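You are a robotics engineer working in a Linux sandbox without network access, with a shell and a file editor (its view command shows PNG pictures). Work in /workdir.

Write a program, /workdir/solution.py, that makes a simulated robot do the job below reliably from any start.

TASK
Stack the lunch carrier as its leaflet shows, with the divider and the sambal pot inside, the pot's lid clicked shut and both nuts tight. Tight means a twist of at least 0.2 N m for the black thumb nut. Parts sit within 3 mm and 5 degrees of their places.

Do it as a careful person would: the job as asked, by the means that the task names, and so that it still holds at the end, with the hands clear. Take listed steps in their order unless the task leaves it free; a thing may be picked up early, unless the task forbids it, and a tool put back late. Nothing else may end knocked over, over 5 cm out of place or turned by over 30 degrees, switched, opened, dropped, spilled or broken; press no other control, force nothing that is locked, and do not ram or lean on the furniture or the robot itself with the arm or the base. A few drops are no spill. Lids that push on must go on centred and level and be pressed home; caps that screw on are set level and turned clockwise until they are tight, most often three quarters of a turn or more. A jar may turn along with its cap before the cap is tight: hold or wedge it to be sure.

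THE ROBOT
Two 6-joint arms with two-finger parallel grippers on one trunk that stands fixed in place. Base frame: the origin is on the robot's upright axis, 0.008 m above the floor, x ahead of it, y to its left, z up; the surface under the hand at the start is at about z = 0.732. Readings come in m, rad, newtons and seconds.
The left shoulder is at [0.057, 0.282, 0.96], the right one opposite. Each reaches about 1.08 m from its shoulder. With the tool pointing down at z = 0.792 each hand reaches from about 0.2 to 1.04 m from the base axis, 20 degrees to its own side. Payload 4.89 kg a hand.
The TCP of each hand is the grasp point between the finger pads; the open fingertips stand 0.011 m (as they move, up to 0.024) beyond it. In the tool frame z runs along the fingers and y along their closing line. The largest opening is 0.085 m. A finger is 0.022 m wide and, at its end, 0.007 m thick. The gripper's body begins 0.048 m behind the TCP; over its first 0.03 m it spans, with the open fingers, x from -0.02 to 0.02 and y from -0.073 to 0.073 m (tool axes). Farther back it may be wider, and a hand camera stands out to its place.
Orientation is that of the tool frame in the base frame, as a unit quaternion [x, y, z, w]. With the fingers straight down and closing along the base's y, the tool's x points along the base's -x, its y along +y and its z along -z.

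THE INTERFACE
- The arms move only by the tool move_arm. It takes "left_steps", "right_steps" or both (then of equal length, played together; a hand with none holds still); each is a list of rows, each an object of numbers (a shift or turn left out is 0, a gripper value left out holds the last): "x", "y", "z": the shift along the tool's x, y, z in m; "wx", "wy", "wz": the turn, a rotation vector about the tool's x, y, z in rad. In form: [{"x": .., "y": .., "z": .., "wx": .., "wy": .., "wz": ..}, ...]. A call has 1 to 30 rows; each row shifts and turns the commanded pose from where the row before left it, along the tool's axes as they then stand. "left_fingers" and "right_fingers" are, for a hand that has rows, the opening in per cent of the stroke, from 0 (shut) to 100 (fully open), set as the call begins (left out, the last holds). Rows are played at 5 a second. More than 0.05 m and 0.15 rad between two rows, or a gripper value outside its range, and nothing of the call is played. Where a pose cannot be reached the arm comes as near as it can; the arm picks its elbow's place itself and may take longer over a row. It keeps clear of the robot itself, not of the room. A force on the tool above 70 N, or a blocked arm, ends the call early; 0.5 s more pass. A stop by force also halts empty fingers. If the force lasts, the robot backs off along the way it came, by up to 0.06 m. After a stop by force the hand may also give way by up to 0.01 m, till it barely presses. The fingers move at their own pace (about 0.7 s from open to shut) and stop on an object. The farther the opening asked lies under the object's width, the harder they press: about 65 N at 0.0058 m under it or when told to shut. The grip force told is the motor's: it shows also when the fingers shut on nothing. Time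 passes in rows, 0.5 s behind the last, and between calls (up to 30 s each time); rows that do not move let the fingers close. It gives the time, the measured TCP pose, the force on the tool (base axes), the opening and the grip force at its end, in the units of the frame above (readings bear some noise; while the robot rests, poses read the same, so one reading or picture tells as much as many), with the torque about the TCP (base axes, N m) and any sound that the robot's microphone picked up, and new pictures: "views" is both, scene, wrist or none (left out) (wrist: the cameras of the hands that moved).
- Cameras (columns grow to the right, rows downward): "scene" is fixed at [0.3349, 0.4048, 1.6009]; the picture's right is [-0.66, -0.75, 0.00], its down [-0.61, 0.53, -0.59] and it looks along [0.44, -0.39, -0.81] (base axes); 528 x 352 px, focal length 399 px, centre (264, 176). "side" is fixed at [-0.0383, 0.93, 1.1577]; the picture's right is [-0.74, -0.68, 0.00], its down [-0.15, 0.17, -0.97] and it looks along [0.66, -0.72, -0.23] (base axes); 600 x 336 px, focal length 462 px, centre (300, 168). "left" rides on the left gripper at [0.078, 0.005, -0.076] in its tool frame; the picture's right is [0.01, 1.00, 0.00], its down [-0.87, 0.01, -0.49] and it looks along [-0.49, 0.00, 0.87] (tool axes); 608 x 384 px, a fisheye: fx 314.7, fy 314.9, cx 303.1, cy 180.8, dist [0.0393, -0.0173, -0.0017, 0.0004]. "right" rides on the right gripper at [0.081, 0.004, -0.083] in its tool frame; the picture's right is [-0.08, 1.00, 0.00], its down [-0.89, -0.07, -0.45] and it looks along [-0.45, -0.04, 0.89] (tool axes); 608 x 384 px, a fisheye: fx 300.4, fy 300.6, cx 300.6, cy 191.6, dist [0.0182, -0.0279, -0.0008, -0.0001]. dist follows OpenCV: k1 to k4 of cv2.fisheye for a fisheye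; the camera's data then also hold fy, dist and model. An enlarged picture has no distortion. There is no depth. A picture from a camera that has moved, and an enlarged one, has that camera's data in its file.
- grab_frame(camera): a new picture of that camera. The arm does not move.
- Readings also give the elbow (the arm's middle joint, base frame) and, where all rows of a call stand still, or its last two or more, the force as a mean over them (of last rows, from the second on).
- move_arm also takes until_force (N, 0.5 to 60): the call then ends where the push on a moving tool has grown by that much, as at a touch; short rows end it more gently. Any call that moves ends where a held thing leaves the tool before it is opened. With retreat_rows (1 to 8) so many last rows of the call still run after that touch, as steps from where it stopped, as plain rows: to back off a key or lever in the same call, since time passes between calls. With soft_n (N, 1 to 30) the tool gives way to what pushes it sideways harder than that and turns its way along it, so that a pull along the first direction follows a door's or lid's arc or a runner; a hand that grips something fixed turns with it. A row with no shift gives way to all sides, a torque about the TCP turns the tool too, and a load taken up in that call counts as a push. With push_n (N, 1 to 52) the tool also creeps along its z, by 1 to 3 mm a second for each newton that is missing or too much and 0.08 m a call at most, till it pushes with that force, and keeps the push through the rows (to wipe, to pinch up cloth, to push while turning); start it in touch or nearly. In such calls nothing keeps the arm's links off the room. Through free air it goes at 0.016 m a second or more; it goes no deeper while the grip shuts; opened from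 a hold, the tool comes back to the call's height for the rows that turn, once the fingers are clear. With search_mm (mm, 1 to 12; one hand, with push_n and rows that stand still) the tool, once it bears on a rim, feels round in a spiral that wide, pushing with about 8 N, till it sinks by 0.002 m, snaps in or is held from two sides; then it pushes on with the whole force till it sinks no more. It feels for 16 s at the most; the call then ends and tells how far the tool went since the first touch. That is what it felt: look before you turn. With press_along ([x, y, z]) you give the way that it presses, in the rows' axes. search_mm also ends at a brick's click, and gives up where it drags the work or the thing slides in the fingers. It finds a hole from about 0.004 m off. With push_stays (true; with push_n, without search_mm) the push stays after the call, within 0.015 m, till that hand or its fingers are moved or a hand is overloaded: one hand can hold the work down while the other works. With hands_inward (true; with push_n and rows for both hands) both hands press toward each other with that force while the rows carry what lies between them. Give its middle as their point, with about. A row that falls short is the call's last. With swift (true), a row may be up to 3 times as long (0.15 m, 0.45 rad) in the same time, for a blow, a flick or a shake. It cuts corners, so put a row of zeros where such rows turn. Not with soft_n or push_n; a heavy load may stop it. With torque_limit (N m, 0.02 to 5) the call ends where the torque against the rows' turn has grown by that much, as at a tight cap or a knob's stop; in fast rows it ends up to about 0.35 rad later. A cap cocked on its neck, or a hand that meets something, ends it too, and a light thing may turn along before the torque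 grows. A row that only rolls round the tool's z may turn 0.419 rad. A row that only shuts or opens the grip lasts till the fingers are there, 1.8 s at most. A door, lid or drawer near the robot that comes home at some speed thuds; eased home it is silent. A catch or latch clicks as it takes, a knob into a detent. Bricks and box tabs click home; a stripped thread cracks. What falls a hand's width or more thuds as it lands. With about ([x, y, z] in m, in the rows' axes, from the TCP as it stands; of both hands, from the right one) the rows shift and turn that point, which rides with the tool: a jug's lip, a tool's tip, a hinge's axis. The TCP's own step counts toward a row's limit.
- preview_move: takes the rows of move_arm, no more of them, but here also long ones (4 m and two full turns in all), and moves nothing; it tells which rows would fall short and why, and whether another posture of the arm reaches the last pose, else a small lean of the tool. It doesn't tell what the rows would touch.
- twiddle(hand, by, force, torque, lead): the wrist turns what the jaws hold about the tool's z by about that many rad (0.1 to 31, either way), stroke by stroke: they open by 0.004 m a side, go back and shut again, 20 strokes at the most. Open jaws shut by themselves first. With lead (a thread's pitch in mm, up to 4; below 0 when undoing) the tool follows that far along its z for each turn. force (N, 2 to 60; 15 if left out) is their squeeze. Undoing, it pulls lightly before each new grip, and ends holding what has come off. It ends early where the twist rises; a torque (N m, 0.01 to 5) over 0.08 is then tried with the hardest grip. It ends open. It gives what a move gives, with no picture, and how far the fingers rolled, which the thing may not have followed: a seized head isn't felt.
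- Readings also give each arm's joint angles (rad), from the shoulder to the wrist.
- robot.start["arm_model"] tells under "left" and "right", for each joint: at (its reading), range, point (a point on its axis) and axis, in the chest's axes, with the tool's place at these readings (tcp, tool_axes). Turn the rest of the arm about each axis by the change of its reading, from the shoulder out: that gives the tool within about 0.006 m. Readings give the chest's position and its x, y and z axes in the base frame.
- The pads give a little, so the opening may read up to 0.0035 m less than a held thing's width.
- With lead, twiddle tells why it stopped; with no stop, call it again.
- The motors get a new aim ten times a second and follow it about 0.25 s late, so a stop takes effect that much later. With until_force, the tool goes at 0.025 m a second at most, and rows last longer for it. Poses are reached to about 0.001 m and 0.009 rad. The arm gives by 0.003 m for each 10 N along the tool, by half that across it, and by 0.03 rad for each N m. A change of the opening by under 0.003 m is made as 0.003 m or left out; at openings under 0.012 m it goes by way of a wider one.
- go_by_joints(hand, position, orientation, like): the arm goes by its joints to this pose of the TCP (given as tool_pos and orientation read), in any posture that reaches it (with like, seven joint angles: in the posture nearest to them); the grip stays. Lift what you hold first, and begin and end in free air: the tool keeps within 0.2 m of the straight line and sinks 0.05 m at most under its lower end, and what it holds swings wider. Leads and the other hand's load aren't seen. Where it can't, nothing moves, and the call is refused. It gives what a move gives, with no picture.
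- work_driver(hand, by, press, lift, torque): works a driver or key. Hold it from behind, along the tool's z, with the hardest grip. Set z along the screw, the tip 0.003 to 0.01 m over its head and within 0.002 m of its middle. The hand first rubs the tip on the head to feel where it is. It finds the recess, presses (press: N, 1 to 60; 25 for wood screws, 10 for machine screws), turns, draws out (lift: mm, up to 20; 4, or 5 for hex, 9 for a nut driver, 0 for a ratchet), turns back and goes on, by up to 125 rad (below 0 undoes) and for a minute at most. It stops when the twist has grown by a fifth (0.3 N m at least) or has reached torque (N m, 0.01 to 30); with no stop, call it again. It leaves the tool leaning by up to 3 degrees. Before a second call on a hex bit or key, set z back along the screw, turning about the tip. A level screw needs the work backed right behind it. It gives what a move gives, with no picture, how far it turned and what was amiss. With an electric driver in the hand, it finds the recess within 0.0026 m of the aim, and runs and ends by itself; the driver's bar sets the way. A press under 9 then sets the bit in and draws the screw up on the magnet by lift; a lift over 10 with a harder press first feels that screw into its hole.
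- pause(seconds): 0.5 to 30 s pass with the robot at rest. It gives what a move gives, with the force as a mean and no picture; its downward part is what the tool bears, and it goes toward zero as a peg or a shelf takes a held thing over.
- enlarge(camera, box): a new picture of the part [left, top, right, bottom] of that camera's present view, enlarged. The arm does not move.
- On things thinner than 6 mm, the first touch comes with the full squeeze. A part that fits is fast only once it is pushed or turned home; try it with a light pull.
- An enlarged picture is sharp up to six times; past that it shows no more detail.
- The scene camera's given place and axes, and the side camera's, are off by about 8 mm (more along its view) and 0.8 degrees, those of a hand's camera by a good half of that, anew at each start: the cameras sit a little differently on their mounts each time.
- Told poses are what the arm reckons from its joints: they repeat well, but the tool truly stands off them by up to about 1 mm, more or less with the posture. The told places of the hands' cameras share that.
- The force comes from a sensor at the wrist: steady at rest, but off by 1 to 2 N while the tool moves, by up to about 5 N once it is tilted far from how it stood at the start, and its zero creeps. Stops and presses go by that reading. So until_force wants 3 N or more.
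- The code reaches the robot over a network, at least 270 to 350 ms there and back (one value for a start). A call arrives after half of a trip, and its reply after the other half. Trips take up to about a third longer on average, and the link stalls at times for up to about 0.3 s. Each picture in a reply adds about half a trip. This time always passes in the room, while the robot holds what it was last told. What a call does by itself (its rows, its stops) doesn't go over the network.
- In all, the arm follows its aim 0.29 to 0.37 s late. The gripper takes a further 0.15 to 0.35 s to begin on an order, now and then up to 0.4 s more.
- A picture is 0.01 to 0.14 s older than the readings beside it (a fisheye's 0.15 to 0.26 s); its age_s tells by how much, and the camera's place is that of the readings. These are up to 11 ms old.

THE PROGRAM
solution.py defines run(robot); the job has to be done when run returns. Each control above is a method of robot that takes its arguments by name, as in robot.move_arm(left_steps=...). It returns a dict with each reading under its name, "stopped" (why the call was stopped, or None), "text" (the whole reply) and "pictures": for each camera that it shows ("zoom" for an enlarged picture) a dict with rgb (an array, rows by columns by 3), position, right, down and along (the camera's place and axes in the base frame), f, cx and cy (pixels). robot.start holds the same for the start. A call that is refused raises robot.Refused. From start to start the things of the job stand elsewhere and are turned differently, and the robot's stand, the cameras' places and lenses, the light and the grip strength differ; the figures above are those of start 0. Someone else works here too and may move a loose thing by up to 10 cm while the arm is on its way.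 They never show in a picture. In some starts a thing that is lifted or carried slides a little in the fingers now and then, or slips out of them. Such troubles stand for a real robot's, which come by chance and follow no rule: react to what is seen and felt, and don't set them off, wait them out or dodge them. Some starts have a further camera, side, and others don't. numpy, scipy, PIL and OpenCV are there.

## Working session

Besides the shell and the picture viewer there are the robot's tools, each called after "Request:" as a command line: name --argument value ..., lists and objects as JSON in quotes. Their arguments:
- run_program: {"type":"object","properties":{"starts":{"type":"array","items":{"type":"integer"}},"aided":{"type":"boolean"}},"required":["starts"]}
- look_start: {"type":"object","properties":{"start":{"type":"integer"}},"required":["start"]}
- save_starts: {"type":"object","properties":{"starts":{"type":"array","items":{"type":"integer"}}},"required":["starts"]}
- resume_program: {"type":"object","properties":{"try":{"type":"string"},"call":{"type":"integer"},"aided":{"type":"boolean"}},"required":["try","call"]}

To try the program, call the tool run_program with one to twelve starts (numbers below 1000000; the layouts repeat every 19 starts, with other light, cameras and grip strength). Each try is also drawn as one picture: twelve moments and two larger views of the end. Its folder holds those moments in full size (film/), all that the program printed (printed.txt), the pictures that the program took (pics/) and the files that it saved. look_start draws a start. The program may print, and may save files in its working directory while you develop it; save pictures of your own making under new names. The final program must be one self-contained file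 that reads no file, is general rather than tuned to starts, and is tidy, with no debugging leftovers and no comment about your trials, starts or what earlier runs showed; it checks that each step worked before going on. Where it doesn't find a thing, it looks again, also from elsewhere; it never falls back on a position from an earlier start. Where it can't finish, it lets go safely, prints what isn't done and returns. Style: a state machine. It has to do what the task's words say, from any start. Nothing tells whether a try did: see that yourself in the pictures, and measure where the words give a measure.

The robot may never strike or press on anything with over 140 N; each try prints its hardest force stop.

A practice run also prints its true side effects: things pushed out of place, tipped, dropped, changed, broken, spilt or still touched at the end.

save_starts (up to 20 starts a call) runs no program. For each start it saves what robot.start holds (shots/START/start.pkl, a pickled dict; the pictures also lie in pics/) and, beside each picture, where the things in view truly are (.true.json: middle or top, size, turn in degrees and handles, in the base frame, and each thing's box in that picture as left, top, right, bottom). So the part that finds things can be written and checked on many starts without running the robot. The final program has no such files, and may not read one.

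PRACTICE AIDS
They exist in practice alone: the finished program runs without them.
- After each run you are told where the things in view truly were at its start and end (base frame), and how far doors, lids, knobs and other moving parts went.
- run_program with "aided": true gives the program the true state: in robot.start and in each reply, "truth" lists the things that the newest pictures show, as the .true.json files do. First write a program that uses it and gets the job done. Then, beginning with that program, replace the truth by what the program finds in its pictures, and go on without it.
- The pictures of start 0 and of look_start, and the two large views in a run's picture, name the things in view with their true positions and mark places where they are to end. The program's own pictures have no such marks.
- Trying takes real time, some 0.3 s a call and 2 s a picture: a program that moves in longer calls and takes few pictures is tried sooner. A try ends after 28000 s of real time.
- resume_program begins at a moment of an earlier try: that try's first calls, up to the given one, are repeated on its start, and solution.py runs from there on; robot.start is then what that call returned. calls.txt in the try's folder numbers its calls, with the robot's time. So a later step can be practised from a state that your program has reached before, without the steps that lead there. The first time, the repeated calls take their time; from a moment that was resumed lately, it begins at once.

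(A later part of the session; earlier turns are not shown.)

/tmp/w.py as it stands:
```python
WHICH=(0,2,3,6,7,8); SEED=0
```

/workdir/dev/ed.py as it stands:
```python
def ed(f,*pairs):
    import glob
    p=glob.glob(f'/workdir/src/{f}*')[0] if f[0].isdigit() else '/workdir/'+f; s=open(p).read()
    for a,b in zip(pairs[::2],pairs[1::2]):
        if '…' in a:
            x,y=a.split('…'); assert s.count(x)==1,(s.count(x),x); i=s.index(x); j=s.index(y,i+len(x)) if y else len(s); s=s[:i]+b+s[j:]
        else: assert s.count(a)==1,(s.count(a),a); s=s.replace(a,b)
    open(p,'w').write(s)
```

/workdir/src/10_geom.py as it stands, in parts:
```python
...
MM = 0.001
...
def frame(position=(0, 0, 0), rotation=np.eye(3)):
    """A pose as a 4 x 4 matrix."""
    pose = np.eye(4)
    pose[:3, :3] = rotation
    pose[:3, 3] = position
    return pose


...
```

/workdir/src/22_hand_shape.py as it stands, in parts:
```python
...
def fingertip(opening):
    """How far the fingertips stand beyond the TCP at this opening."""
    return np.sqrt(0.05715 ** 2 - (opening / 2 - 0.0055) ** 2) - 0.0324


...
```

```bash
cd /workdir && sed -n 330,641p src/50_job.py
```

```text
    def search(self):
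        """Looks for the part on the table, and on the carrier, where it may have been left or fallen."""
        hand, step, scene = self.hand, self.step, self.scene
        hand.set_fingers(FULL_OPENING)
        body = self.look_at_seat(step.proud + 1)
        if self.sits(body, step.proud) and self.target is not None:
            return State.PRESS if step.part is ORANGE_LID else State.CHECK
        views = self.sweep(hand)
        scene.take_stock(hand, views)
        if self.target is not None or self.tries > 1:
            scene.add_guesses(step.part, [body] * bool(body.match > FOUND) + scene.on_top(step.part, self.carrier_views))
            scene.add_guesses(step.part, scene.strayed(step.part, hand, views), views)
        return State.FIND_PART

    def find_part(self):
        hand, part = self.hand, self.step.part
        self.make_room(hand)
        hand.set_fingers(self.size(part.width) + part.gape * MM)
        guesses = self.scene.guesses[part]
        for guess in [guess for guess in guesses[:6] if guess.match > (0.5 if self.tries else 0.8) * guesses[0].match]:
            body = self.examine(guess)
            if body:
                guesses[0] = self.target = body
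                return State.PICK
            guesses.pop(0)
        raise Setback(f"the {part.name} isn't where it was seen", State.SEARCH)

    def pick(self):
        hand, part, body = self.hand, self.part, self.target
        grip, fallen = self.choose_grip(), part is not self.step.part
        self.travel(hand, grip @ frame(-APPROACH * Z), width=self.size(part.width) + part.gape * MM if fallen else None)
        view, up = hand.zoom(widened(body.corners(), 8 * MM)), np.abs(body.pose[2, :3])
        near = fit(body, [view], np.r_[(2 - 1.7 * up) * MM, 0.02 * up, 0], 2.5 * MM)
        note("near", near, [view], moved=(near.position - body.position) / MM)  #DEV
        if near.match < CONFIRMED or gap(near.pose, body.pose)[0] > 3 * MM:
            raise Setback(f"the {part.name} has been moved", State.SEARCH)
        before, grip = hand.pose, near.pose @ inverse(body.pose) @ grip
        if hand.feel((grip, (3 if fallen else 5) * MM)) and gap(hand.pose, grip)[0] > 6 * MM * fallen:
            self.scene.bumps.append(hand.touch_points())
            hand.move(before)
            raise Setback(f"the fingers met something on the way to the {part.name}", State.FIND_PART)
        if not hand.grip(self.size(part.width), part.squeezes, 3.0 if self.tries else 2.2):
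            self.let_go()
            raise Setback(f"the fingers missed the {part.name}", State.FIND_PART)
        in_hand = inverse(hand.pose) @ near.pose
        hand.load, hand.heard = near.at(flat_in_pads(in_hand) if part is DIVIDER else in_hand), ""
        self.scene.guesses[self.step.part].pop(0)
        hand.move(shifted(hand.pose, APPROACH * Z), stride=0.01)
        self.measure_load([hand.zoom(widened(hand.held.corners(), 8 * MM))])
        if fallen:
            raise Setback(f"the {part.name} has to be righted", State.HAND_OVER if part is DIVIDER.fallen else State.SET_DOWN)
        return State.INSPECT

    def drag(self):
        """Bears with shut fingers on a part that can't be taken where it lies, and draws it into the open."""
        hand, body, scene = self.hand, self.target, self.scene
        tool, way = best_drag(hand, body, scene.table, scene.cloud(but=body))
        scene.bumps = []
        log("drag", way, None if tool is None else tool[:3, 3])  #DEV
        if tool is None:
            raise Setback(f"the fingers can't get at the {self.part.name}", State.SEARCH)
        self.travel(hand, shifted(tool, 0.02 * Z), width=0)
        if hand.feel((shifted(tool, -(np.ptp(body.corners()[:, 2]) + 5 * MM) * Z), 3 * MM)) and hand.bear_down(5):
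            hand.feel((shifted(hand.pose, way - 1.5 * MM * Z), 4 * MM), force=12.0)
            body.pose = shifted(body.pose, (hand.pose - tool)[:3, 3] * [0.8, 0.8, 0])
        hand.move(shifted(hand.pose, APPROACH * Z), stride=0.01, rest=0)
        return State.FIND_PART

    def hand_over(self):
        """A divider that lay flat has been taken by its edges; the other hand takes it by its faces and goes on."""
        giver, taker, scene = self.hand, self.other(self.hand), self.scene
        self.make_room(giver)
        offer, grip = best_meeting(giver, taker, scene.table, scene.cloud(), self.seat_cost(taker))
        if offer is None:
            raise Setback("the hands can't meet", State.SET_DOWN)
        hold = inverse(offer @ giver.load.pose) @ grip
        self.travel(giver, offer)
        self.measure_load([giver.zoom(widened(giver.held.corners(), 8 * MM))])
        grip = giver.held.pose @ hold
        log("meeting", hand_yaw(offer), hand_yaw(grip), six(hold))  #DEV
        way_in = [grip @ frame(-back * Z) for back in (0.12, APPROACH)]
        taker.move(*way_in, width=self.size(DIVIDER.width) + DIVIDER.gape * MM)
        if taker.feel((grip, 5 * MM)) or not taker.grip(self.size(DIVIDER.width), DIVIDER.squeezes):
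            taker.move(way_in[0], width=DIVIDER.gape * MM)
            giver.read(taker.reply)
            raise Setback("the other hand missed the divider", State.SET_DOWN)
        taker.load = giver.held.at(flat_in_pads(inverse(taker.pose) @ giver.held.pose))
        self.let_go()
        self.step.hand = taker.name
        self.rest = frame(foot_of(self.target), (hand_pose((0, 0, 0)) @ taker.load.pose)[:3, :3])
        self.target = self.target.at(self.rest)
        giver.move(giver.pose @ frame(-0.08 * Z), rest=0)
        self.make_room(taker)
        return State.INSPECT

    def inspect(self):
        """The divider is edge-on to the camera of the hand that holds it, so the other hand looks at its face."""
        if self.step.part is not DIVIDER:
            return State.CARRY
        hand, other = self.hand, self.other(self.hand)
        self.travel(hand, hand_pose((0.56, 0.08 * hand.side, 1.04)), rest=0)
        marks = widened(hand.held.corners(), 15 * MM)
        facing = hand_pose((0, 0, 0), hand.side * np.pi / 2, 0.7)
        sight = other.bracket[:3, 3] + 0.3 * unit([-0.35, 0, 1])
        other.move(shifted(facing, marks.mean(axis=0) - apply(facing, sight)))
        hand.read(other.reply)
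        views = screened([other.zoom(marks)], [Body(hand.blocks(hand.opening), hand.pose)])
        self.park(other)
        starts = [hand.pose @ frame(by * MM * Z) @ turn(angle * Y) @ hand.load.pose
                  for by in (0, 8) for angle in np.linspace(-0.4, 0.4, 9)]
        held = best_of(fit(hand.held.at(start), views, np.array([0, 5 * MM, 5 * MM, 0.08, 0, 0, 0]), 6 * MM)
                       for start in starts)
        note("inspect", held, views, twist_of=inverse(hand.held.pose) @ held.pose)  #DEV
        hand.load = held.at(inverse(hand.pose) @ held.pose)
        self.measure_load([hand.zoom(widened(hand.held.corners(), 8 * MM))])
        return State.CARRY

    def carry(self):
        self.make_room(self.hand)
        self.choose_seat()
        self.measure_carrier(self.hand, self.over_seat(0))
        self.choose_seat()
        return State.ALIGN

    def align(self):
        hand, step, scene = self.hand, self.step, self.scene
        self.measure_load([hand.zoom(widened(hand.held.corners(), 8 * MM))])
        self.travel(hand, hand.drawn_in(self.over_seat(ROD_TOP + 16 - step.seat[2])), rest=0)
        hand.move(self.over_seat(step.entry + 12), stride=0.015)
        views = [hand.zoom(widened(np.vstack([hand.held.corners(), hand.held.corners() - 0.025 * Z]), 6 * MM))]
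        if self.measure_load(views) > 3 * MM:
            raise Setback(f"the {step.part.name} has slid in the fingers")
        others = [scene.on_carrier([solid for solid in scene.stack().solids if solid not in step.host])]
        views = screened(screened(views, [hand.held]) + self.carrier_views, others)
        host = polish(scene.on_carrier(step.host), views, leeway(1.5, 1, 0, 0.01))
        note("host", host, views, moved=(host.position - scene.carrier.position) / MM)  #DEV
        one = fit(host, views[:1], leeway(1.5, 0, 0, 0.003), 1.5 * MM)  #DEV
        note("host1", one, views[:1], moved=(one.position - host.position) / MM)  #DEV
        if host.match < CONFIRMED:
            raise Setback("the carrier isn't where it was", State.CARRY)
        yaw = yaw_of(hand.held.pose)
        if not step.part.is_round:
            yaw += wrap(yaw_of(host.pose) - yaw, np.pi)
        self.seat = upright(host.point(step.seat), yaw)
        return State.INSERT

    def insert(self):
        """Lowers the part into its place by feel; a nut that lands on the rod's tip is tried close by."""
        hand, step, aim = self.hand, self.step, self.seat
        legs = [(step.entry + 2, 2)] + [(step.entry - 6, 2), (6, 5)] * (step.entry > 20)
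        legs.append((-1 if step.part is POT else -6, 2))
        around = np.vstack([circle_of(0, 0.8 * MM, 6)[[0, 2, 4, 1, 3, 5]], circle_of(0, 1.5 * MM, 10)])
        hand.move(self.over_seat(step.entry + 9), self.over_seat(step.entry + 5))
        for aside in [np.zeros(3)] + list(around) * (step.part is NUT):
            clear = at_height(hand.pose, self.over_seat(step.entry + 3.5)[2, 3])
            self.seat = shifted(aim, aside)
            hand.feel((clear, 3 * MM), *[(self.over_seat(height), stride * MM) for height, stride in legs])
            height = (hand.held.position[2] - self.seat[2, 3]) / self.size(1)
            log("inserted", height, six(inverse(aim) @ hand.held.pose))  #DEV
            if height < step.proud + step.part.doubt + 1 or not hand.grips_something:
                return State.RELEASE
        note("stopped", hand.held, [hand.zoom(widened(hand.held.corners(), 20 * MM))])  #DEV
        hand.move(self.over_seat(max(height, step.entry) + 12), stride=5 * MM)
        raise Setback(f"the {step.part.name} was stopped {height:.0f} mm over its seat", State.INSPECT)

    def release(self):
        self.let_go()
        return State.PRESS if self.step.part is ORANGE_LID else State.CHECK

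    def press(self):
        """Presses the middle of the pot's lid with the shut fingers, harder and harder until it clicks."""
        def clicked():
            return "snap" in hand.heard or "click" in hand.heard

        hand, yaw = self.hand, hand_yaw(self.hand.pose)
        lid = self.seated_part(self.step.proud)
        hand.set_fingers(0)
        top = hand_pose(lid.point(CAP_HEIGHT * Z) + fingertip(0) * Z, yaw)
        self.travel(hand, shifted(top, 0.02 * Z))
        free, pushes = hand.force[2], 0
        hand.feel((shifted(top, -5 * MM * Z), 2 * MM))
        while not clicked() and hand.force[2] - free < 56 and pushes < 20:
            hand.play([{"z": MM}] * 3)
            pushes += 1
        hand.play([{"z": -3 * MM}] * (pushes + 7))
        if not clicked():
            raise Setback("the pot's lid didn't click")
        return State.CHECK

    def reach_nut(self):
        """Chooses which hand turns the nut and which steadies the carrier, and sets the fingers round the nut."""
        step, scene, plans = self.step, self.scene, []
        for hand in self.hands.values():
            nut = Body(NUT.solids, frame(scene.carrier.point(step.seat)), scene.carrier.scale)
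            cost, stroke = best_stroke(hand, nut, scene.stack(but=step).cloud())
            if stroke:
                more, hold = best_hold(self.other(hand), scene.carrier, scene.stack().cloud(), hand, stroke)
                plans.append((cost + more, hand.name, stroke, hold))
        _, step.hand, stroke, hold = min(plans, default=(0, step.hand, None, None))
        if hold is None:
            raise Setback("there is no room to turn the nut", State.FIND_CARRIER)
        hand = self.hand
        hand.set_fingers(self.size(NUT.width) + SLACK * MM)
        seen = self.seated_part(step.proud).position
        error = np.r_[(seen + self.seat[:3, 3])[:2] / 2, self.seat[2, 3]] - nut.position
        self.stroke, self.hold = stroke.moved(error), shifted(hold, error)
        log("stroke", hand.name, stroke.angle, hand_yaw(stroke.start), stroke.lean, "hold", hand_yaw(hold), np.pi - tilt_of(hold))  #DEV
        self.travel(hand, hand.drawn_in(shifted(self.stroke.start, 0.035 * Z)), rest=0)
        hand.move(shifted(self.stroke.start, 0.025 * Z))
        if hand.feel((self.stroke.start, 3 * MM)):
            raise Setback("the fingers met something on the way to the nut")
        return State.STEADY

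    def steady(self):
        """The other hand comes down on the green lid, so that the carrier can't turn along with the nut."""
        holder, over = self.other(self.hand), shifted(self.hold, 0.015 * Z)
        holder.move(holder.kept_in(over @ frame(-0.12 * Z), wrist_of(over)), width=0, rest=0)
        holder.move(over @ frame(-0.04 * Z), over, stride=0.02)
        if not holder.feel((shifted(self.hold, -8 * MM * Z), 3 * MM)):
            raise Setback("the steadying hand didn't find the lid")
        return State.RUN_DOWN

    def run_down(self):
        """Turns the nut stroke by stroke, slowly near its seat, until it resists; one that is only started stays short."""
        hand, step, stroke = self.hand, self.step, self.stroke
        starting = step.action == "start"
        while step.raised > (NEAR_SEAT if starting else -OVERRUN):
            self.keep_steady()
            free = hand.twist_about(stroke.axis)
            stopped = hand.swing(stroke, stroke.angle, 0, 0.41 if step.raised > NEAR_SEAT else 0.07, torque_limit=0.35)
            resists = stopped or hand.twist_about(stroke.axis) - free > SNUG
            log("tq", hand.twist_about(stroke.axis) - free + 9 * stopped, hand.borne, self.other(hand).borne)  #DEV
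            self.swing_back(stroke.angle_of(hand.pose) if stopped else stroke.angle)
            if resists:
                return State.LET_UP if starting else State.TIGHTEN
            if np.linalg.norm(hand.borne[:2]) > 4:
                raise Setback("the nut has drifted against the open fingers")
        if not starting:
            raise Setback("the nut turns without coming down")
        return State.LET_UP

    def tighten(self):
        """Nudges the nut on, and reads the twist that it bears at rest, until it is tight."""
        hand, stroke, twists = self.hand, self.stroke, []
        while self.step.raised > -OVERRUN:
            free, turned = hand.twist_about(stroke.axis), 0.0
            while turned + NUDGE <= stroke.angle and not is_tight(twists):
                self.keep_steady()
                if hand.swing(stroke, NUDGE, None if turned else 0):
                    raise Setback("the nut has jammed or left the fingers")
                twists.append(hand.twist_about(stroke.axis) - free)
                turned += NUDGE
                log("tq", twists[-1], hand.borne, self.other(hand).borne)  #DEV
            self.swing_back(turned)
            if is_tight(twists):
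                return State.LET_UP
            if max(twists[-3:]) < SNUG / 2:
                return State.RUN_DOWN
        raise Setback("the nut doesn't get tight")

    def let_up(self):
        hand, holder = self.hand, self.other(self.hand)
        hold, self.hold = self.hold, None
        if self.stroke is None:
            hand.set_fingers(self.size(NUT.width) + SLACK * MM)
        if gap(holder.pose, hold)[0] < 0.06:
            over = shifted(holder.pose, 0.025 * Z)
            holder.move(over, stride=8 * MM, rest=0)
            holder.move(over @ frame(-0.04 * Z), holder.kept_in(over @ frame(-0.12 * Z), wrist_of(over)), rest=0)
        hand.move(shifted(hand.pose, 0.025 * Z), stride=8 * MM, rest=0)
        return State.CHECK if self.stroke else State.REACH_NUT

    def check(self):
        step, scene = self.step, self.scene
        self.seated_part(step.proud if step.part is NUT and step.action != "tighten" else 0)
        scene.done.append(scene.to_do.pop(0))
        self.target, scene.bumps = None, []
        if not scene.to_do:
            return State.FINISH
        return State.FIND_PART if self.step.action == "fit" else State.REACH_NUT

    def set_down(self):
        """Sets the part down on the table, to take it anew."""
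        hand = self.hand
        pose = self.rest @ inverse(hand.load.pose)
        self.make_room(hand)
        self.travel(hand, shifted(pose, APPROACH * Z))
        hand.feel((shifted(pose, -4 * MM * Z), 3 * MM))
        body = hand.held
        body.match = 1.0
        self.let_go()
        self.scene.add_guesses(self.step.part, [body])
        return State.FIND_PART

    def finish(self):
        for hand in self.hands.values():
            self.park(hand)
        return State.END

    def give_up(self):
        print("not done:", ", ".join(f"{step.action} the {step.part.name}" for step in self.scene.to_do))
        if self.hold is not None:
            self.let_up()
        if self.hand.load:
            self.set_down()
        for hand in self.hands.values():
            hand.set_fingers(hand.opening + SLACK * MM)
        return State.FINISH


def run(robot):
    Job(robot).run()
```

```bash
cd /workdir && cat src/35_find.py; cat dev/x_fall.py dev/harness.py dev/build.py dev/lg dev/show.py dev/sm.py dev/tq.py
```

```text
# ---------------------------------------------------------------- finding parts

FALLEN = 0.9    # rad: the tilt past which a part has to be righted before it can be used


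def cue_scores(cues, views, low, high, base, scale, yaws, step=2 * MM):
    """How well the cues fit for a part that stands at height `base`, over a grid of places and for each yaw."""
    rim = 54
    shape = np.ceil((np.asarray(high) - low)[1::-1] / step).astype(int)
    levels = {}
    for z in {point[2] for _, _, pairs in cues for pair in pairs for point in pair}:
        level = Level(np.asarray(low) - rim * step, np.asarray(high) + (rim + 1) * step, base + z * MM * scale, step)
        levels[z] = [level.picture(view, np.log(cv2.GaussianBlur(view.rgb.astype(np.float32), (0, 0), 0.6) + 12))
                     for view in views]
    scores = np.zeros((len(cues), len(yaws), *shape), np.float32)
    for score, (colour, clear, pairs) in zip(scores, cues):
        layers = {z: np.array([np.where(valid, logs @ np.float32(colour) / clear, np.nan) for logs, valid in levels[z]])
                  for z in {point[2] for pair in pairs for point in pair}}
        for index, yaw in enumerate(yaws):
            total, count = np.zeros((2, *shape), np.float32)
            for pair in pairs:
                cells = rim + np.rint(apply(turn(yaw * Z), pair) * MM * scale / step).astype(int)
                more, less = (layers[point[2]][:, j:j + shape[0], i:i + shape[1]]
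                              for point, (i, j, _) in zip(pair, cells))
                difference = more - less
                count += np.sum(difference == difference, axis=0, dtype=np.float32)
                total += np.minimum(np.fmax(difference + 0.5, 0), 1.5).sum(axis=0)
            score[index] = (total - 0.5 * count) / (np.maximum(count, 0.8 * len(pairs)) + 0.05 * len(pairs) * len(views))
    return (scores.mean(axis=0) + scores.min(axis=0)) / 2


def spot(part, views, low, high, bases, scales, count):
    """The likeliest places of a part within a rectangle, best first; `match` is how well its cues fit there."""
    yaws = np.radians(np.arange(0, 180, 5)) * (2 if tilt_of(part.stance) else 1) if part.oblong else [0.0]
    trials = [(base, scale) for base in bases for scale in scales]
    maps, turns = [], []
    for base, scale in trials:
        scores = cue_scores(part.cues, views, low, high, base, scale, yaws)
        scores = np.array([cv2.GaussianBlur(score, (0, 0), 0.7) for score in scores])
        maps.append(scores.max(axis=0))
        turns.append(scores.argmax(axis=0))
    maps, found = np.array(maps), []
    apart = 10 if part is NUT else 20
    for _ in range(count):
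        trial, j, i = np.unravel_index(np.argmax(maps), maps.shape)
        base, scale = trials[trial]
        place = (low[0] + 2 * MM * i, low[1] + 2 * MM * j, base)
        found.append(Body(part.solids, upright(place, yaws[turns[trial][j, i]]) @ part.stance_at(scale), scale))
        found[-1].match = float(maps[trial, j, i])
        maps[:, max(0, j - apart):j + apart, max(0, i - apart):i + apart] = -1
    return found


def respot(part, body, views, reach=8 * MM, rises=(0,)):
    """Where, close to a body, the colour cues of the standing or fallen part fit best."""
    middle = body.point(part.middle)
    bases = [middle[2] - apply(look.stance, part.middle)[2] * MM * body.scale for look in part.looks]
    return best_of(spot(look, views, middle[:2] - reach, middle[:2] + reach + MM, np.add(base, rises), [body.scale], 1)[0]
                   for look, base in zip(part.looks, bases))


def has_colour(part, tin, views):
    """Whether the enamel on a tin's wall has the hue (degrees, in Lab) of that part; true of all but tins."""
    if part.hues is None:
        return True
    angles, heights = np.meshgrid(np.radians(np.arange(0, 360, 3)), np.arange(14, 48, 3))
    points = tin.point(np.column_stack([62.3 * np.cos(angles.ravel()), 62.3 * np.sin(angles.ravel()), heights.ravel()]))
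    outward = unit((points - tin.position) * [1, 1, 0])
    total = np.zeros(2)
    for view in views:
        pixels = view.project(points)
        facing = np.sum(outward * unit(view.eye - points), axis=1)
        tint = view.sample(pixels)[:, 1:]
        total += (np.maximum(facing - 0.1, 0) * view.shows(pixels) * np.linalg.norm(tint, axis=1)) @ tint
    return part.hues[0] < np.degrees(np.arctan2(total[1], total[0])) <= part.hues[1]


def find_yaw(body, ears, views):
    """The turns about its own axis at which a round part's eyelets or rods show best."""
    yaws, scores = np.radians(np.arange(0, 180, 1.5)), []
    for yaw in yaws:
        equations = edge_equations(Body(ears, body.pose @ turn(yaw * Z), body.scale), views, 1.3 * MM)
        if equations is None:
            scores.append(0.0)
            continue
        _, _, strengths, weights, _ = equations
        scores.append(np.sum(strengths.max(axis=1) * weights) / (np.sum(weights) + 30))
    scores = np.array(scores)
    peaks = np.flatnonzero((scores >= np.roll(scores, 1)) & (scores >= np.roll(scores, -1)))
    return yaws[peaks[np.argsort(-scores[peaks])[:6]]]


def tumbles(part, guess):
    """The poses, round the middle of the guess, in which a part may have come to lie."""
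    if part.oblong:
        long = unit(rotvec_of(part.fallen.stance))
        turns = [turn(pitch * np.cross(long, Z)) @ turn(roll * long)
                 for pitch in (0, -0.25, 0.25, -0.5, 0.5) for roll in np.radians(np.arange(-108, 109, 18))]
        ahead = guess.pose[:3, :3] @ long
        yaw = np.arctan2(np.cross(long, ahead)[2], long @ ahead)
    else:
        tilts = (0.22, 0.45) if part.ears else (0.55, 1.05, 1.57, 2.2, 3.0)
        turns, yaw = [turn(tilt * axis) for tilt in tilts for axis in circle_of(0, 1)], 0.0
    return [upright(guess.point(part.middle), yaw) @ way @ frame(-part.middle * MM * guess.scale) for way in turns]


def right_way_round(divider, views):
    """A lying divider, turned so that its cut-off corners are the lower ones."""
    ends = [(np.sign(divider.pose[2, 0]) * 1.5, side, end) for end in (-1, 1) for side in (-1, 1)]
    corners, within = (divider.point(DIVIDER.middle + np.multiply(ends, out)) for out in ((1, 57.2, 20.4), (1, 53, 16)))
    cut = sum(np.linalg.norm(view.sample(view.project(corners)) - view.sample(view.project(within)), axis=1)
              * view.shows(view.project(corners)) for view in views)
    if cut[2:].sum() > cut[:2].sum():
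        divider.pose = divider.pose @ frame(DIVIDER_HEIGHT * MM * divider.scale * Z) @ turn(np.pi * X)
    return divider


def rough_fit(part, guess, views, growth):
    """The part's core, fitted from several poses round the guess."""
    pose, top = guess.pose, frame(part.height * MM * guess.scale * Z)
    spread = leeway(6, 8, 0.25 if part is POT else 0.08, 0.08, growth)
    sight = unit(np.mean([view.eye for view in views], axis=0) - guess.position)
    starts = [shifted(pose, by * MM * sight) for by in (0, -8, 8)]
    starts += [pose @ top @ turn(0.9 * spread[3] * axis) @ inverse(top) for axis in (X, -X, Y, -Y)]
    return best_of(fit(Body(part.core, start, guess.scale), views, spread, 7 * MM, 0.3 * MM) for start in starts)


def levelled(part, body, views, growth):
    """The body fitted anew, as if it lay squarely on level ground."""
    up = body.pose[2, :3]
    axis = np.sign(up) * (np.abs(up) == np.abs(up).max())
    slant = np.arccos(min(axis @ up, 1))
    pivot = frame(part.middle * (2 if axis[2] > 0 else 1) * MM * body.scale)
    level = body.at(body.pose @ pivot @ turn(slant * unit(np.cross(axis, up))) @ inverse(pivot))
    level = polish(level, views, np.r_[np.full(3, 2 * MM), 0.03 * np.abs(axis), growth])
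    return level if slant < 0.03 or level.match > body.match - 0.04 else body


def locate(part, guess, views, growth=0.0):
    """Measures a part that stands or lies within a centimetre or two of the guess."""
    body = rough_fit(part, guess, views, growth)
    for rise, enough in ((0, 0.85), (-15, 0.6), (15, 0.6)):
        if part.holds and body.match < enough:
            tumbled = best_of(fit(body.at(shifted(start, rise * MM * Z)), views, leeway(6, 6, 0.2, 0.2), 8 * MM, 0.3 * MM)
                              for start in tumbles(part, guess))
            tumbled = rough_fit(part, tumbled, views, growth)
            log("tumbled", body.match, tumbled.match, np.degrees(tilt_of(tumbled.pose)), tumbled.evidence / (body.evidence + 1))  #DEV
            if tumbled.match > body.match + 0.06 and tumbled.evidence > body.evidence:
                body = tumbled
    if part.ears:
        behind = screened(views, [body])
        ears = best_of(fit(Body(part.ears, body.pose @ turn(yaw * Z), body.scale), behind,
                           leeway(0.4, 0.4, 0.004, 0.03), 2 * MM) for yaw in find_yaw(body, part.ears, behind))
        body = Body(part.solids, body.pose @ turn(yaw_of(inverse(body.pose) @ ears.pose) * Z), body.scale)
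    body = levelled(part, polish(body, views, leeway(2, 2, 0.05, 0.03, growth)), views, growth)
    return right_way_round(body, views) if part is DIVIDER and tilt_of(body.pose) > FALLEN else body


def in_fingers(part, before, tool, opening, views):
    """Measures a held part, which may have slid down or swung between the pads since it lay like `before`."""
    if part is DIVIDER:
        return fit(before, views, np.array([0.4 * MM, 0, 0, 0, 0, 0, 0]), 1.2 * MM)
    pads = tool @ frame((fingertip(opening) - part.depth * MM * before.scale) * Z)
    slides = [frame(by * MM * Z) for by in (0, 5, 10)] + [turn(by * Y) for by in (-0.24, -0.12, 0.12, 0.24)]
    slid = best_of(fit(before.at(pads @ slide @ inverse(pads) @ before.pose), views, leeway(3, 3, 0.06, 0.04))
                   for slide in slides)
    slid = polish(slid, views, leeway(1.5, 1.5, 0.03, 0.02))
    steady = fit(before, views, leeway(0.5, 0.3, 0.008, 0.005), 1.5 * MM)
    return slid if slid.match > steady.match + 0.04 else steady


def flat_in_pads(pose):
    """The pose (tool axes) that the divider takes as the pads close on its faces."""
    face = np.sign(pose[1, 0]) * Y
    up = unit(pose[:3, 2] * [1, 0, 1])
    return frame(pose[:3, 3] * [1, 0, 1], np.column_stack([face, np.cross(up, face), up]))

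FELL = set(); _pick = Job.pick; _grips = grips; RNG = None
def forced_pick(job):
    global grips, RNG
    RNG = RNG or np.random.default_rng(int(SPY.start['left_tool_pos'][0] * 1e5) + SEED)
    k, part, sc, h = len(job.scene.done), job.step.part, job.scene, job.hand
    if k in FELL or k not in WHICH: return _pick(job)
    if part.is_round: grips = lambda p, b: ((c + 3 * (l[1] != 0.45), t, l) for c, t, l in _grips(p, b))
    try: _pick(job)
    finally: grips = _grips
    FELL.add(k); cloud = sc.cloud()
    if part.is_round:
        flip = part is not POT and (k == 8 or part is ORANGE_LID)
        lean = np.arctan2(-h.load.pose[0, 2], -h.load.pose[2, 2]) - (1.88 if flip else 1.57)
        opts = [hand_pose((x, sc.carrier.position[1] + y, sc.table + (0.062 if flip else 0.04)), yaw, lean) for x in (0.46, 0.52) for y in (0.1, 0, -0.1, -0.2) for yaw in (-0.7, -0.35, 0, 0.35, 0.7)]
        c, P = min(((access_cost(h, h.blocks(0.08), P, sc.table, cloud) + RNG.uniform(0, .3), P) for P in opts), key=lambda o: o[0])
        if c == np.inf: log('NOFALL'); return State.INSPECT
    else:
        for _ in range(300):
            at = sc.carrier.position + (RNG.uniform(-.22, .1), RNG.uniform(-.25, .1), 0)
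            if at[0] > 0.47 and np.linalg.norm(cloud[:, :2] - at[:2], axis=1).min() > (0.05 if part is DIVIDER else 0.09):
                P = h.drawn_in(hand_pose(at + 0.11 * Z, RNG.uniform(-1.5, 1.5)) @ turn(RNG.choice([-1, 1]) * 0.5 * X))
                if clearance(h.blocks(), [P], cloud) > 15: break
    job.travel(h, h.drawn_in(shifted(P, 0.05 * Z)), rest=0); h.move(P)
    h.play([{}] * 6, h.opening + 0.014); h.load = None
    h.move(h.drawn_in(shifted(P, 0.06 * Z)), rest=0)
    log('FELL', part.name, [(t['centre'], t['tilt']) for t in SPY.grab_frame(camera='scene').get('truth', []) if part.name.split()[-1] in t['name']])
    job.setbacks[k] += 1
    return State.SEARCH
Job.pick = forced_pick


# ================= dev harness
import pickle, base64, time, traceback
np.set_printoptions(precision=2, suppress=True, linewidth=220)
LOG = open('log.txt', 'w'); NOTES = []; STATES = {}
def six(T): return np.r_[T[:3, 3], rotvec_of(T)] * 1e3
def fmt(a): return f'{a:.2f}' if isinstance(a, (float, np.floating)) else str(a)
def log(*a): LOG.write(f'[{SPY.n} {SPY.t:.0f}s] ' + ' '.join(map(fmt, a)) + '\n'); LOG.flush()
def note(tag, body, views, twist_of=None, **kw):
    if twist_of is not None: kw['d'] = six(twist_of)
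    NOTES.append(dict(tag=tag, call=SPY.n, pose=body.pose, scale=body.scale, match=body.match, step=len(JOB.scene.done),
                      views=[(v.number, v.pose, getattr(v, 'record', None), body.outline(v)[1].astype(np.float32)) for v in views]))
    log(f'N{len(NOTES) - 1}', tag, 'm', float(body.match), body.position * 1e3, 'yaw', np.degrees(yaw_of(body.pose)), 'tilt', np.degrees(tilt_of(body.pose)), f'sc {body.scale:.4f}' if tag == 'carrier' else '', *[f'{k}={fmt(v)}' for k, v in kw.items()])
class Spy:
    def __init__(s, robot): s.r = robot; s.start = dict(robot.start); s.Refused = robot.Refused; s.n = 0; s.t = 0; s.pics = {}
    def __getattr__(s, name):
        def call(**kw):
            s.n += 1
            try: o = getattr(s.r, name)(**kw)
            except s.Refused as e: log('REFUSED', name, e); raise
            s.t = o.get('time', s.t)
            for p in (o.get('pictures') or {}).values(): p['number'] = s.n
            if name not in ('enlarge', 'grab_frame'):
                hs = [h for h in ('left', 'right') if h + '_steps' in kw or kw.get('hand') == h]
                extra = {k: v for k, v in o.items() if not k.startswith(('left', 'right', 'chest')) and k not in ('text', 'time', 'pictures', 'truth') and v}
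                log('   .', name, {k: (len(v) if k.endswith('steps') else round(v, 2) if isinstance(v, float) else v) for k, v in kw.items()},
                    *[f"{np.array(o[h + '_tool_pos']) * 1e3} F{o[h + '_force']} T{o[h + '_wrist_torque']} o{o[h + '_opening'] * 1e3:.1f} g{o[h + '_grasp_force']}" for h in hs if h + '_force' in o], str(extra or '')[:260])
                TEXT.write(f"--- {s.n}\n{o['text']}\n"); TEXT.flush()
            if o.get('truth'): TRUTH[s.n] = o['truth']
            if HOOK: HOOK(name, kw, o)
            return o
        return call
TEXT = open('text.txt', 'w'); TRUTH = {}
def snapshot(job, state):
    sc = job.scene; B = lambda b: None if b is None else (b.pose, b.scale, b.match)
    return dict(state=state.name, done=len(sc.done), carrier=B(sc.carrier), seat=job.seat, raised=[s.raised for s in sc.done], who=[s.hand for s in sc.done + sc.to_do], target=B(job.target), stroke=None if job.stroke is None else (job.stroke.start, job.stroke.axis, job.stroke.angle, job.stroke.lean), hold=job.hold,
                guesses={p.name: [B(b) for b in bs] for p, bs in sc.guesses.items()},
                hands={n: dict(mount=h.mount, bracket=h.bracket, load=B(h.load), lens={k: v for k, v in h.lens.items() if k != 'rgb'}) for n, h in job.hands.items()},
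                arm_model=SPY.start['arm_model'])
def enter(job, state):
    log('=====', state.name, job.scene.to_do[0].part.name if job.scene.to_do else '', f'cpu {time.process_time():.0f}')
    STATES.setdefault(SPY.n, snapshot(job, state))
    if STOP and STOP(job, state): raise StopIteration
def restore(S):
    SPY.start['arm_model'] = S['arm_model']
    SPY.start.update({k: v for k, v in SPY.pause(seconds=0.5).items() if k != 'pictures'})
    SPY.start['pictures'] = {n: dict(h['lens'], rgb=np.zeros((384, 608, 3), np.uint8)) for n, h in S['hands'].items()}
    job = Job(SPY); sc = job.scene; steps = sc.to_do
    for s, r in zip(steps, S.get('raised', [])): s.raised = r
    for s, r in zip(steps, S.get('who', [])): s.hand = r
    job.stroke, job.hold = (Stroke(*S['stroke']) if S.get('stroke') else None), S.get('hold')
    sc.done, sc.to_do = steps[:S['done']], steps[S['done']:]
    def B(solids, b):
        if b is None: return None
        r = Body(solids, b[0], b[1]); r.match = b[2]; return r
    sc.carrier = B(GREEN_TIN.solids, S['carrier']); job.seat = S['seat']
    sc.guesses = {p: [B(p.solids, b) for b in S['guesses'].get(p.name, [])] for p in LARGE_FIRST}
    for n, h in S['hands'].items():
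        H = job.hands[n]; H.mount, H.bracket = h['mount'], h['bracket']; H.load = B(job.step.part.solids, h['load']) if h['load'] else None
    if sc.to_do:
        job.target = B(job.step.part.solids, S.get('target'))
        if S['state'] == 'PICK': job.target = sc.guesses[job.step.part][0]
    return job, State[S['state']]
HOOK = None; RESUME = None; STOP = None; EXPERIMENT = None
def run(robot):
    global SPY, JOB
    SPY = Spy(robot)
    try:
        if RESUME:
            SPY.n = RESUME[0]; JOB, state = restore(pickle.loads(base64.b64decode(RESUME[1])))
        else: JOB, state = Job(SPY), State.CALIBRATE
        EXPERIMENT(JOB, state) if EXPERIMENT else JOB.run(state)
    except StopIteration: pass
    except Exception: log(traceback.format_exc()); print(traceback.format_exc()[-500:])
    finally: pickle.dump(dict(notes=NOTES, states=STATES, truth=TRUTH), open('dev.pkl', 'wb'))
"""build.py final | build.py dev [extra.py] [resume RUNDIR CALL]"""
import sys,glob,pickle,base64
a=sys.argv[1:];s=''.join(open(f).read() for f in sorted(glob.glob('/workdir/src/*.py')))
if a[0]=='final': s=''.join(l for l in s.splitlines(True) if '#DEV' not in l)
else:
    s+=open('/workdir/dev/harness.py').read()
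    for f in a:
        if f.endswith('.py'): s+=open(f).read()
    if 'resume' in a:
        d,c=a[a.index('resume')+1:][:2]; S=pickle.load(open(f'/workdir/runs/{d}/dev.pkl','rb'))['states'][int(c)]
        s+=f'\nRESUME=({c},{base64.b64encode(pickle.dumps(S))!r})\n'; print(S['state'],S['done'])
compile(s,'s','exec');open('/workdir/solution.py','w').write(s);print(len(s.splitlines()),'lines')
#!/bin/bash
# lg RUN START 'from-regex' ['to-regex'] [grep]
f=$(ls -d /workdir/runs/$(printf %03d $1)_*start$2)/log.txt
sed -n "/$3/,/${4:-ZZZZ}/p" $f | grep -E "${5:-.}" | sed -E "s/move_arm //; s/_steps//; s/'(left|right)_fingers'/f/; s/the force on the tool[^\"']*//; s/ +/ /g; s/[',]//g; s/\[ /[/g; s/ \]/]/g" | cut -c1-${W:-170}
"""show.py out size cols RUN:N[.v] ... overlays of notes"""
import sys,pickle,glob,cv2,numpy as np
sys.path.insert(0,'/workdir/dev');from mont import mont;from runs import *
size,cols=int(sys.argv[1]),int(sys.argv[2]);ims=[];L=[]
for a in sys.argv[3:]:
    if ':' in a: run,a=a.split(':'); run=rundir(run); N=pickle.load(open(run+'/dev.pkl','rb'))['notes']
    full=a.endswith('f');a=a.rstrip('f');n=N[int(a.split('.')[0])]
    for i,(num,pose,rec,px) in enumerate(n['views']):
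        if '.' in a and str(i) not in a.split('.')[1]: continue
        im=cv2.imread(picfile(run,num));im=(255*(im/255)**.75).astype(np.uint8)
        lo,hi=(px.min(0)-15,px.max(0)+15) if len(px) and not full else (np.zeros(2),np.array([608,608.]))
        k=size/max(hi-lo);im=cv2.warpAffine(im,np.array([[k,0,-k*lo[0]],[0,k,-k*lo[1]]],float),(size,size),flags=cv2.INTER_CUBIC)
        for p in (px-lo)*k: cv2.circle(im,(int(p[0]*16),int(p[1]*16)),11,(0,255,0),-1,cv2.LINE_AA,4)
        ims.append(im);L.append(f"{a} {n['tag']} {n['match']:.2f}")
mont(ims,'/tmp/v/a.png',cols,size,labels=L)
"""sm.py RUN: per step, margins over all starts"""
import sys,re,glob,numpy as np,collections
R=collections.defaultdict(lambda:collections.defaultdict(list))
for f in sorted(sum((glob.glob(f'/workdir/runs/{int(r):03d}_*/log.txt') for r in sys.argv[1:]),[])):
    part=state=''
    for l in open(f):
        m=re.match(r'\[(\d+) (\d+)s\] (.*)',l)
        if not m: continue
        x=m.group(3)
        if x.startswith('====='): state=x.split()[1];part=' '.join(x.split()[2:-2])
        elif x.startswith('inserted'): R[part]['h'].append(float(x.split()[1]))
        elif x.startswith('N'):
            w=x.split();R[part][w[1]].append(float(w[3]))
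            if w[1]=='check':
                d=np.array(x.split('d=[')[1].strip(']').split(),float);R[part]['xy'].append(np.hypot(*d[:2]));R[part]['z'].append(d[2]);R[part]['tilt'].append(np.hypot(*d[3:5]))
for p,r in R.items():
    print(p,'| min m:',' '.join(f'{k} {min(v):.2f}' for k,v in r.items() if k not in('h','xy','z','tilt','host1','stopped')))
    if r['xy']: print('    h',np.round(sorted(r['h']),1).tolist() if len(r['h'])<16 else np.round(np.percentile(r['h'],[0,10,50,75,90,100]),1).tolist()+[len(r['h'])],'xy max %.1f z %.1f..%.1f tilt max %.0f n %d'%(max(r['xy']),min(r['z']),max(r['z']),max(r['tilt']),len(r['z'])))
"""tq.py RUN_START: compact summary of screwing phase"""
import sys,re,glob
for a in sys.argv[1:]:
    r,s=a.split('_');f=glob.glob(f'/workdir/runs/{int(r):03d}_*start{s}')[0]+'/log.txt'
    on=False;out=''
    for l in open(f):
        if 'REACH_NUT' in l: on=True
        if not on: continue
        m=re.match(r'\[(\d+) (\d+)s\] (.*)',l)
        if not m: continue
        n,t,x=m.groups()
        if x.startswith('tq'): out+=' %d'%round(float(x.split()[1])*100)
        elif x.startswith('=====') and x.split()[1] in('RUN_DOWN','TIGHTEN','FINISH','GIVE_UP'): out+=f' |{x.split()[1][:3]}@{n}'
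        elif x.startswith(('stroke','SETBACK','RETEST')): out+=f'\n[{n}] '+x[:90]
        elif re.match(r'N\d+ check',x): out+='\n   '+re.sub(r' +',' ',x)[:95]
    print(a,out)
```

```bash
cd /workdir && . dev/env; python - <<'E'
from ed import ed
ed('45','frame((9 * MM * np.sign(lean), 0, -fingertip(0)))','frame((-9 * MM * np.sign(lean), 0, -fingertip(0)))')
E
echo "WHICH=(0,); SEED=0; STOP=lambda j,s: len(j.scene.done)>=1" > /tmp/w.py; python dev/build.py dev dev/x_fall.py /tmp/w.py; python dev/tq.py 20_25
```

```text
2237 lines
20_25 
   N199 check m 0.86 [709.08 -44.79 925.4 ] yaw 167.47 tilt 0.13 d=[-0.2 -0.18 5.17 -2.27 0.54 0.0
[818] stroke left 1.27 0.40 0 hold 1.80 0.95 |RUN@824 0 0 1 1 3 1 2 2 1 2 1 0 2
   N201 check m 0.85 [708.59 -44.69 922.62] yaw 167.47 tilt 0.28 d=[-0.23 -0.21 2.26 -0.12 4.87 0.
   N203 check m 0.79 [858.15 -76.33 924.58] yaw 167.44 tilt 0.26 d=[-0.3 -0.38 4.57 -4.43 -0.47 0.
[866] stroke right 1.20 0.40 0 hold -0.90 0.95 |RUN@872 1 2 0 0 0 1 -1 2 -1 2 0 2 0 1 1 -1 2 1 1 1 0 1 2 0 -2 -2 0 2 6 13 18 |TIG@936 22 24 24 24 27 27 28 25 23 25 27 26 57 45 91
   N205 check m 0.73 [855.27 -77.21 918.91] yaw 165.62 tilt 0.82 d=[ 0.37 0.2 0.51 2.52 -14.12 0.0
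   N207 check m 0.84 [707.12 -41.3 922.56] yaw 165.51 tilt 0.37 d=[ 0.81 0.86 4.21 2.59 -5.97 0.09
[966] stroke left 1.27 0.40 0 hold 1.80 0.95 |RUN@972 -1 2 3 2 2 3 3 4 4 5 5 7 9 17 |TIG@1002 17 22 19 20 73
   N209 check m 0.80 [708.58 -40.27 919.92] yaw 164.90 tilt 0.63 d=[ 0.23 1.38 1.03 3.56 -10.47 0. |FIN@1016
```

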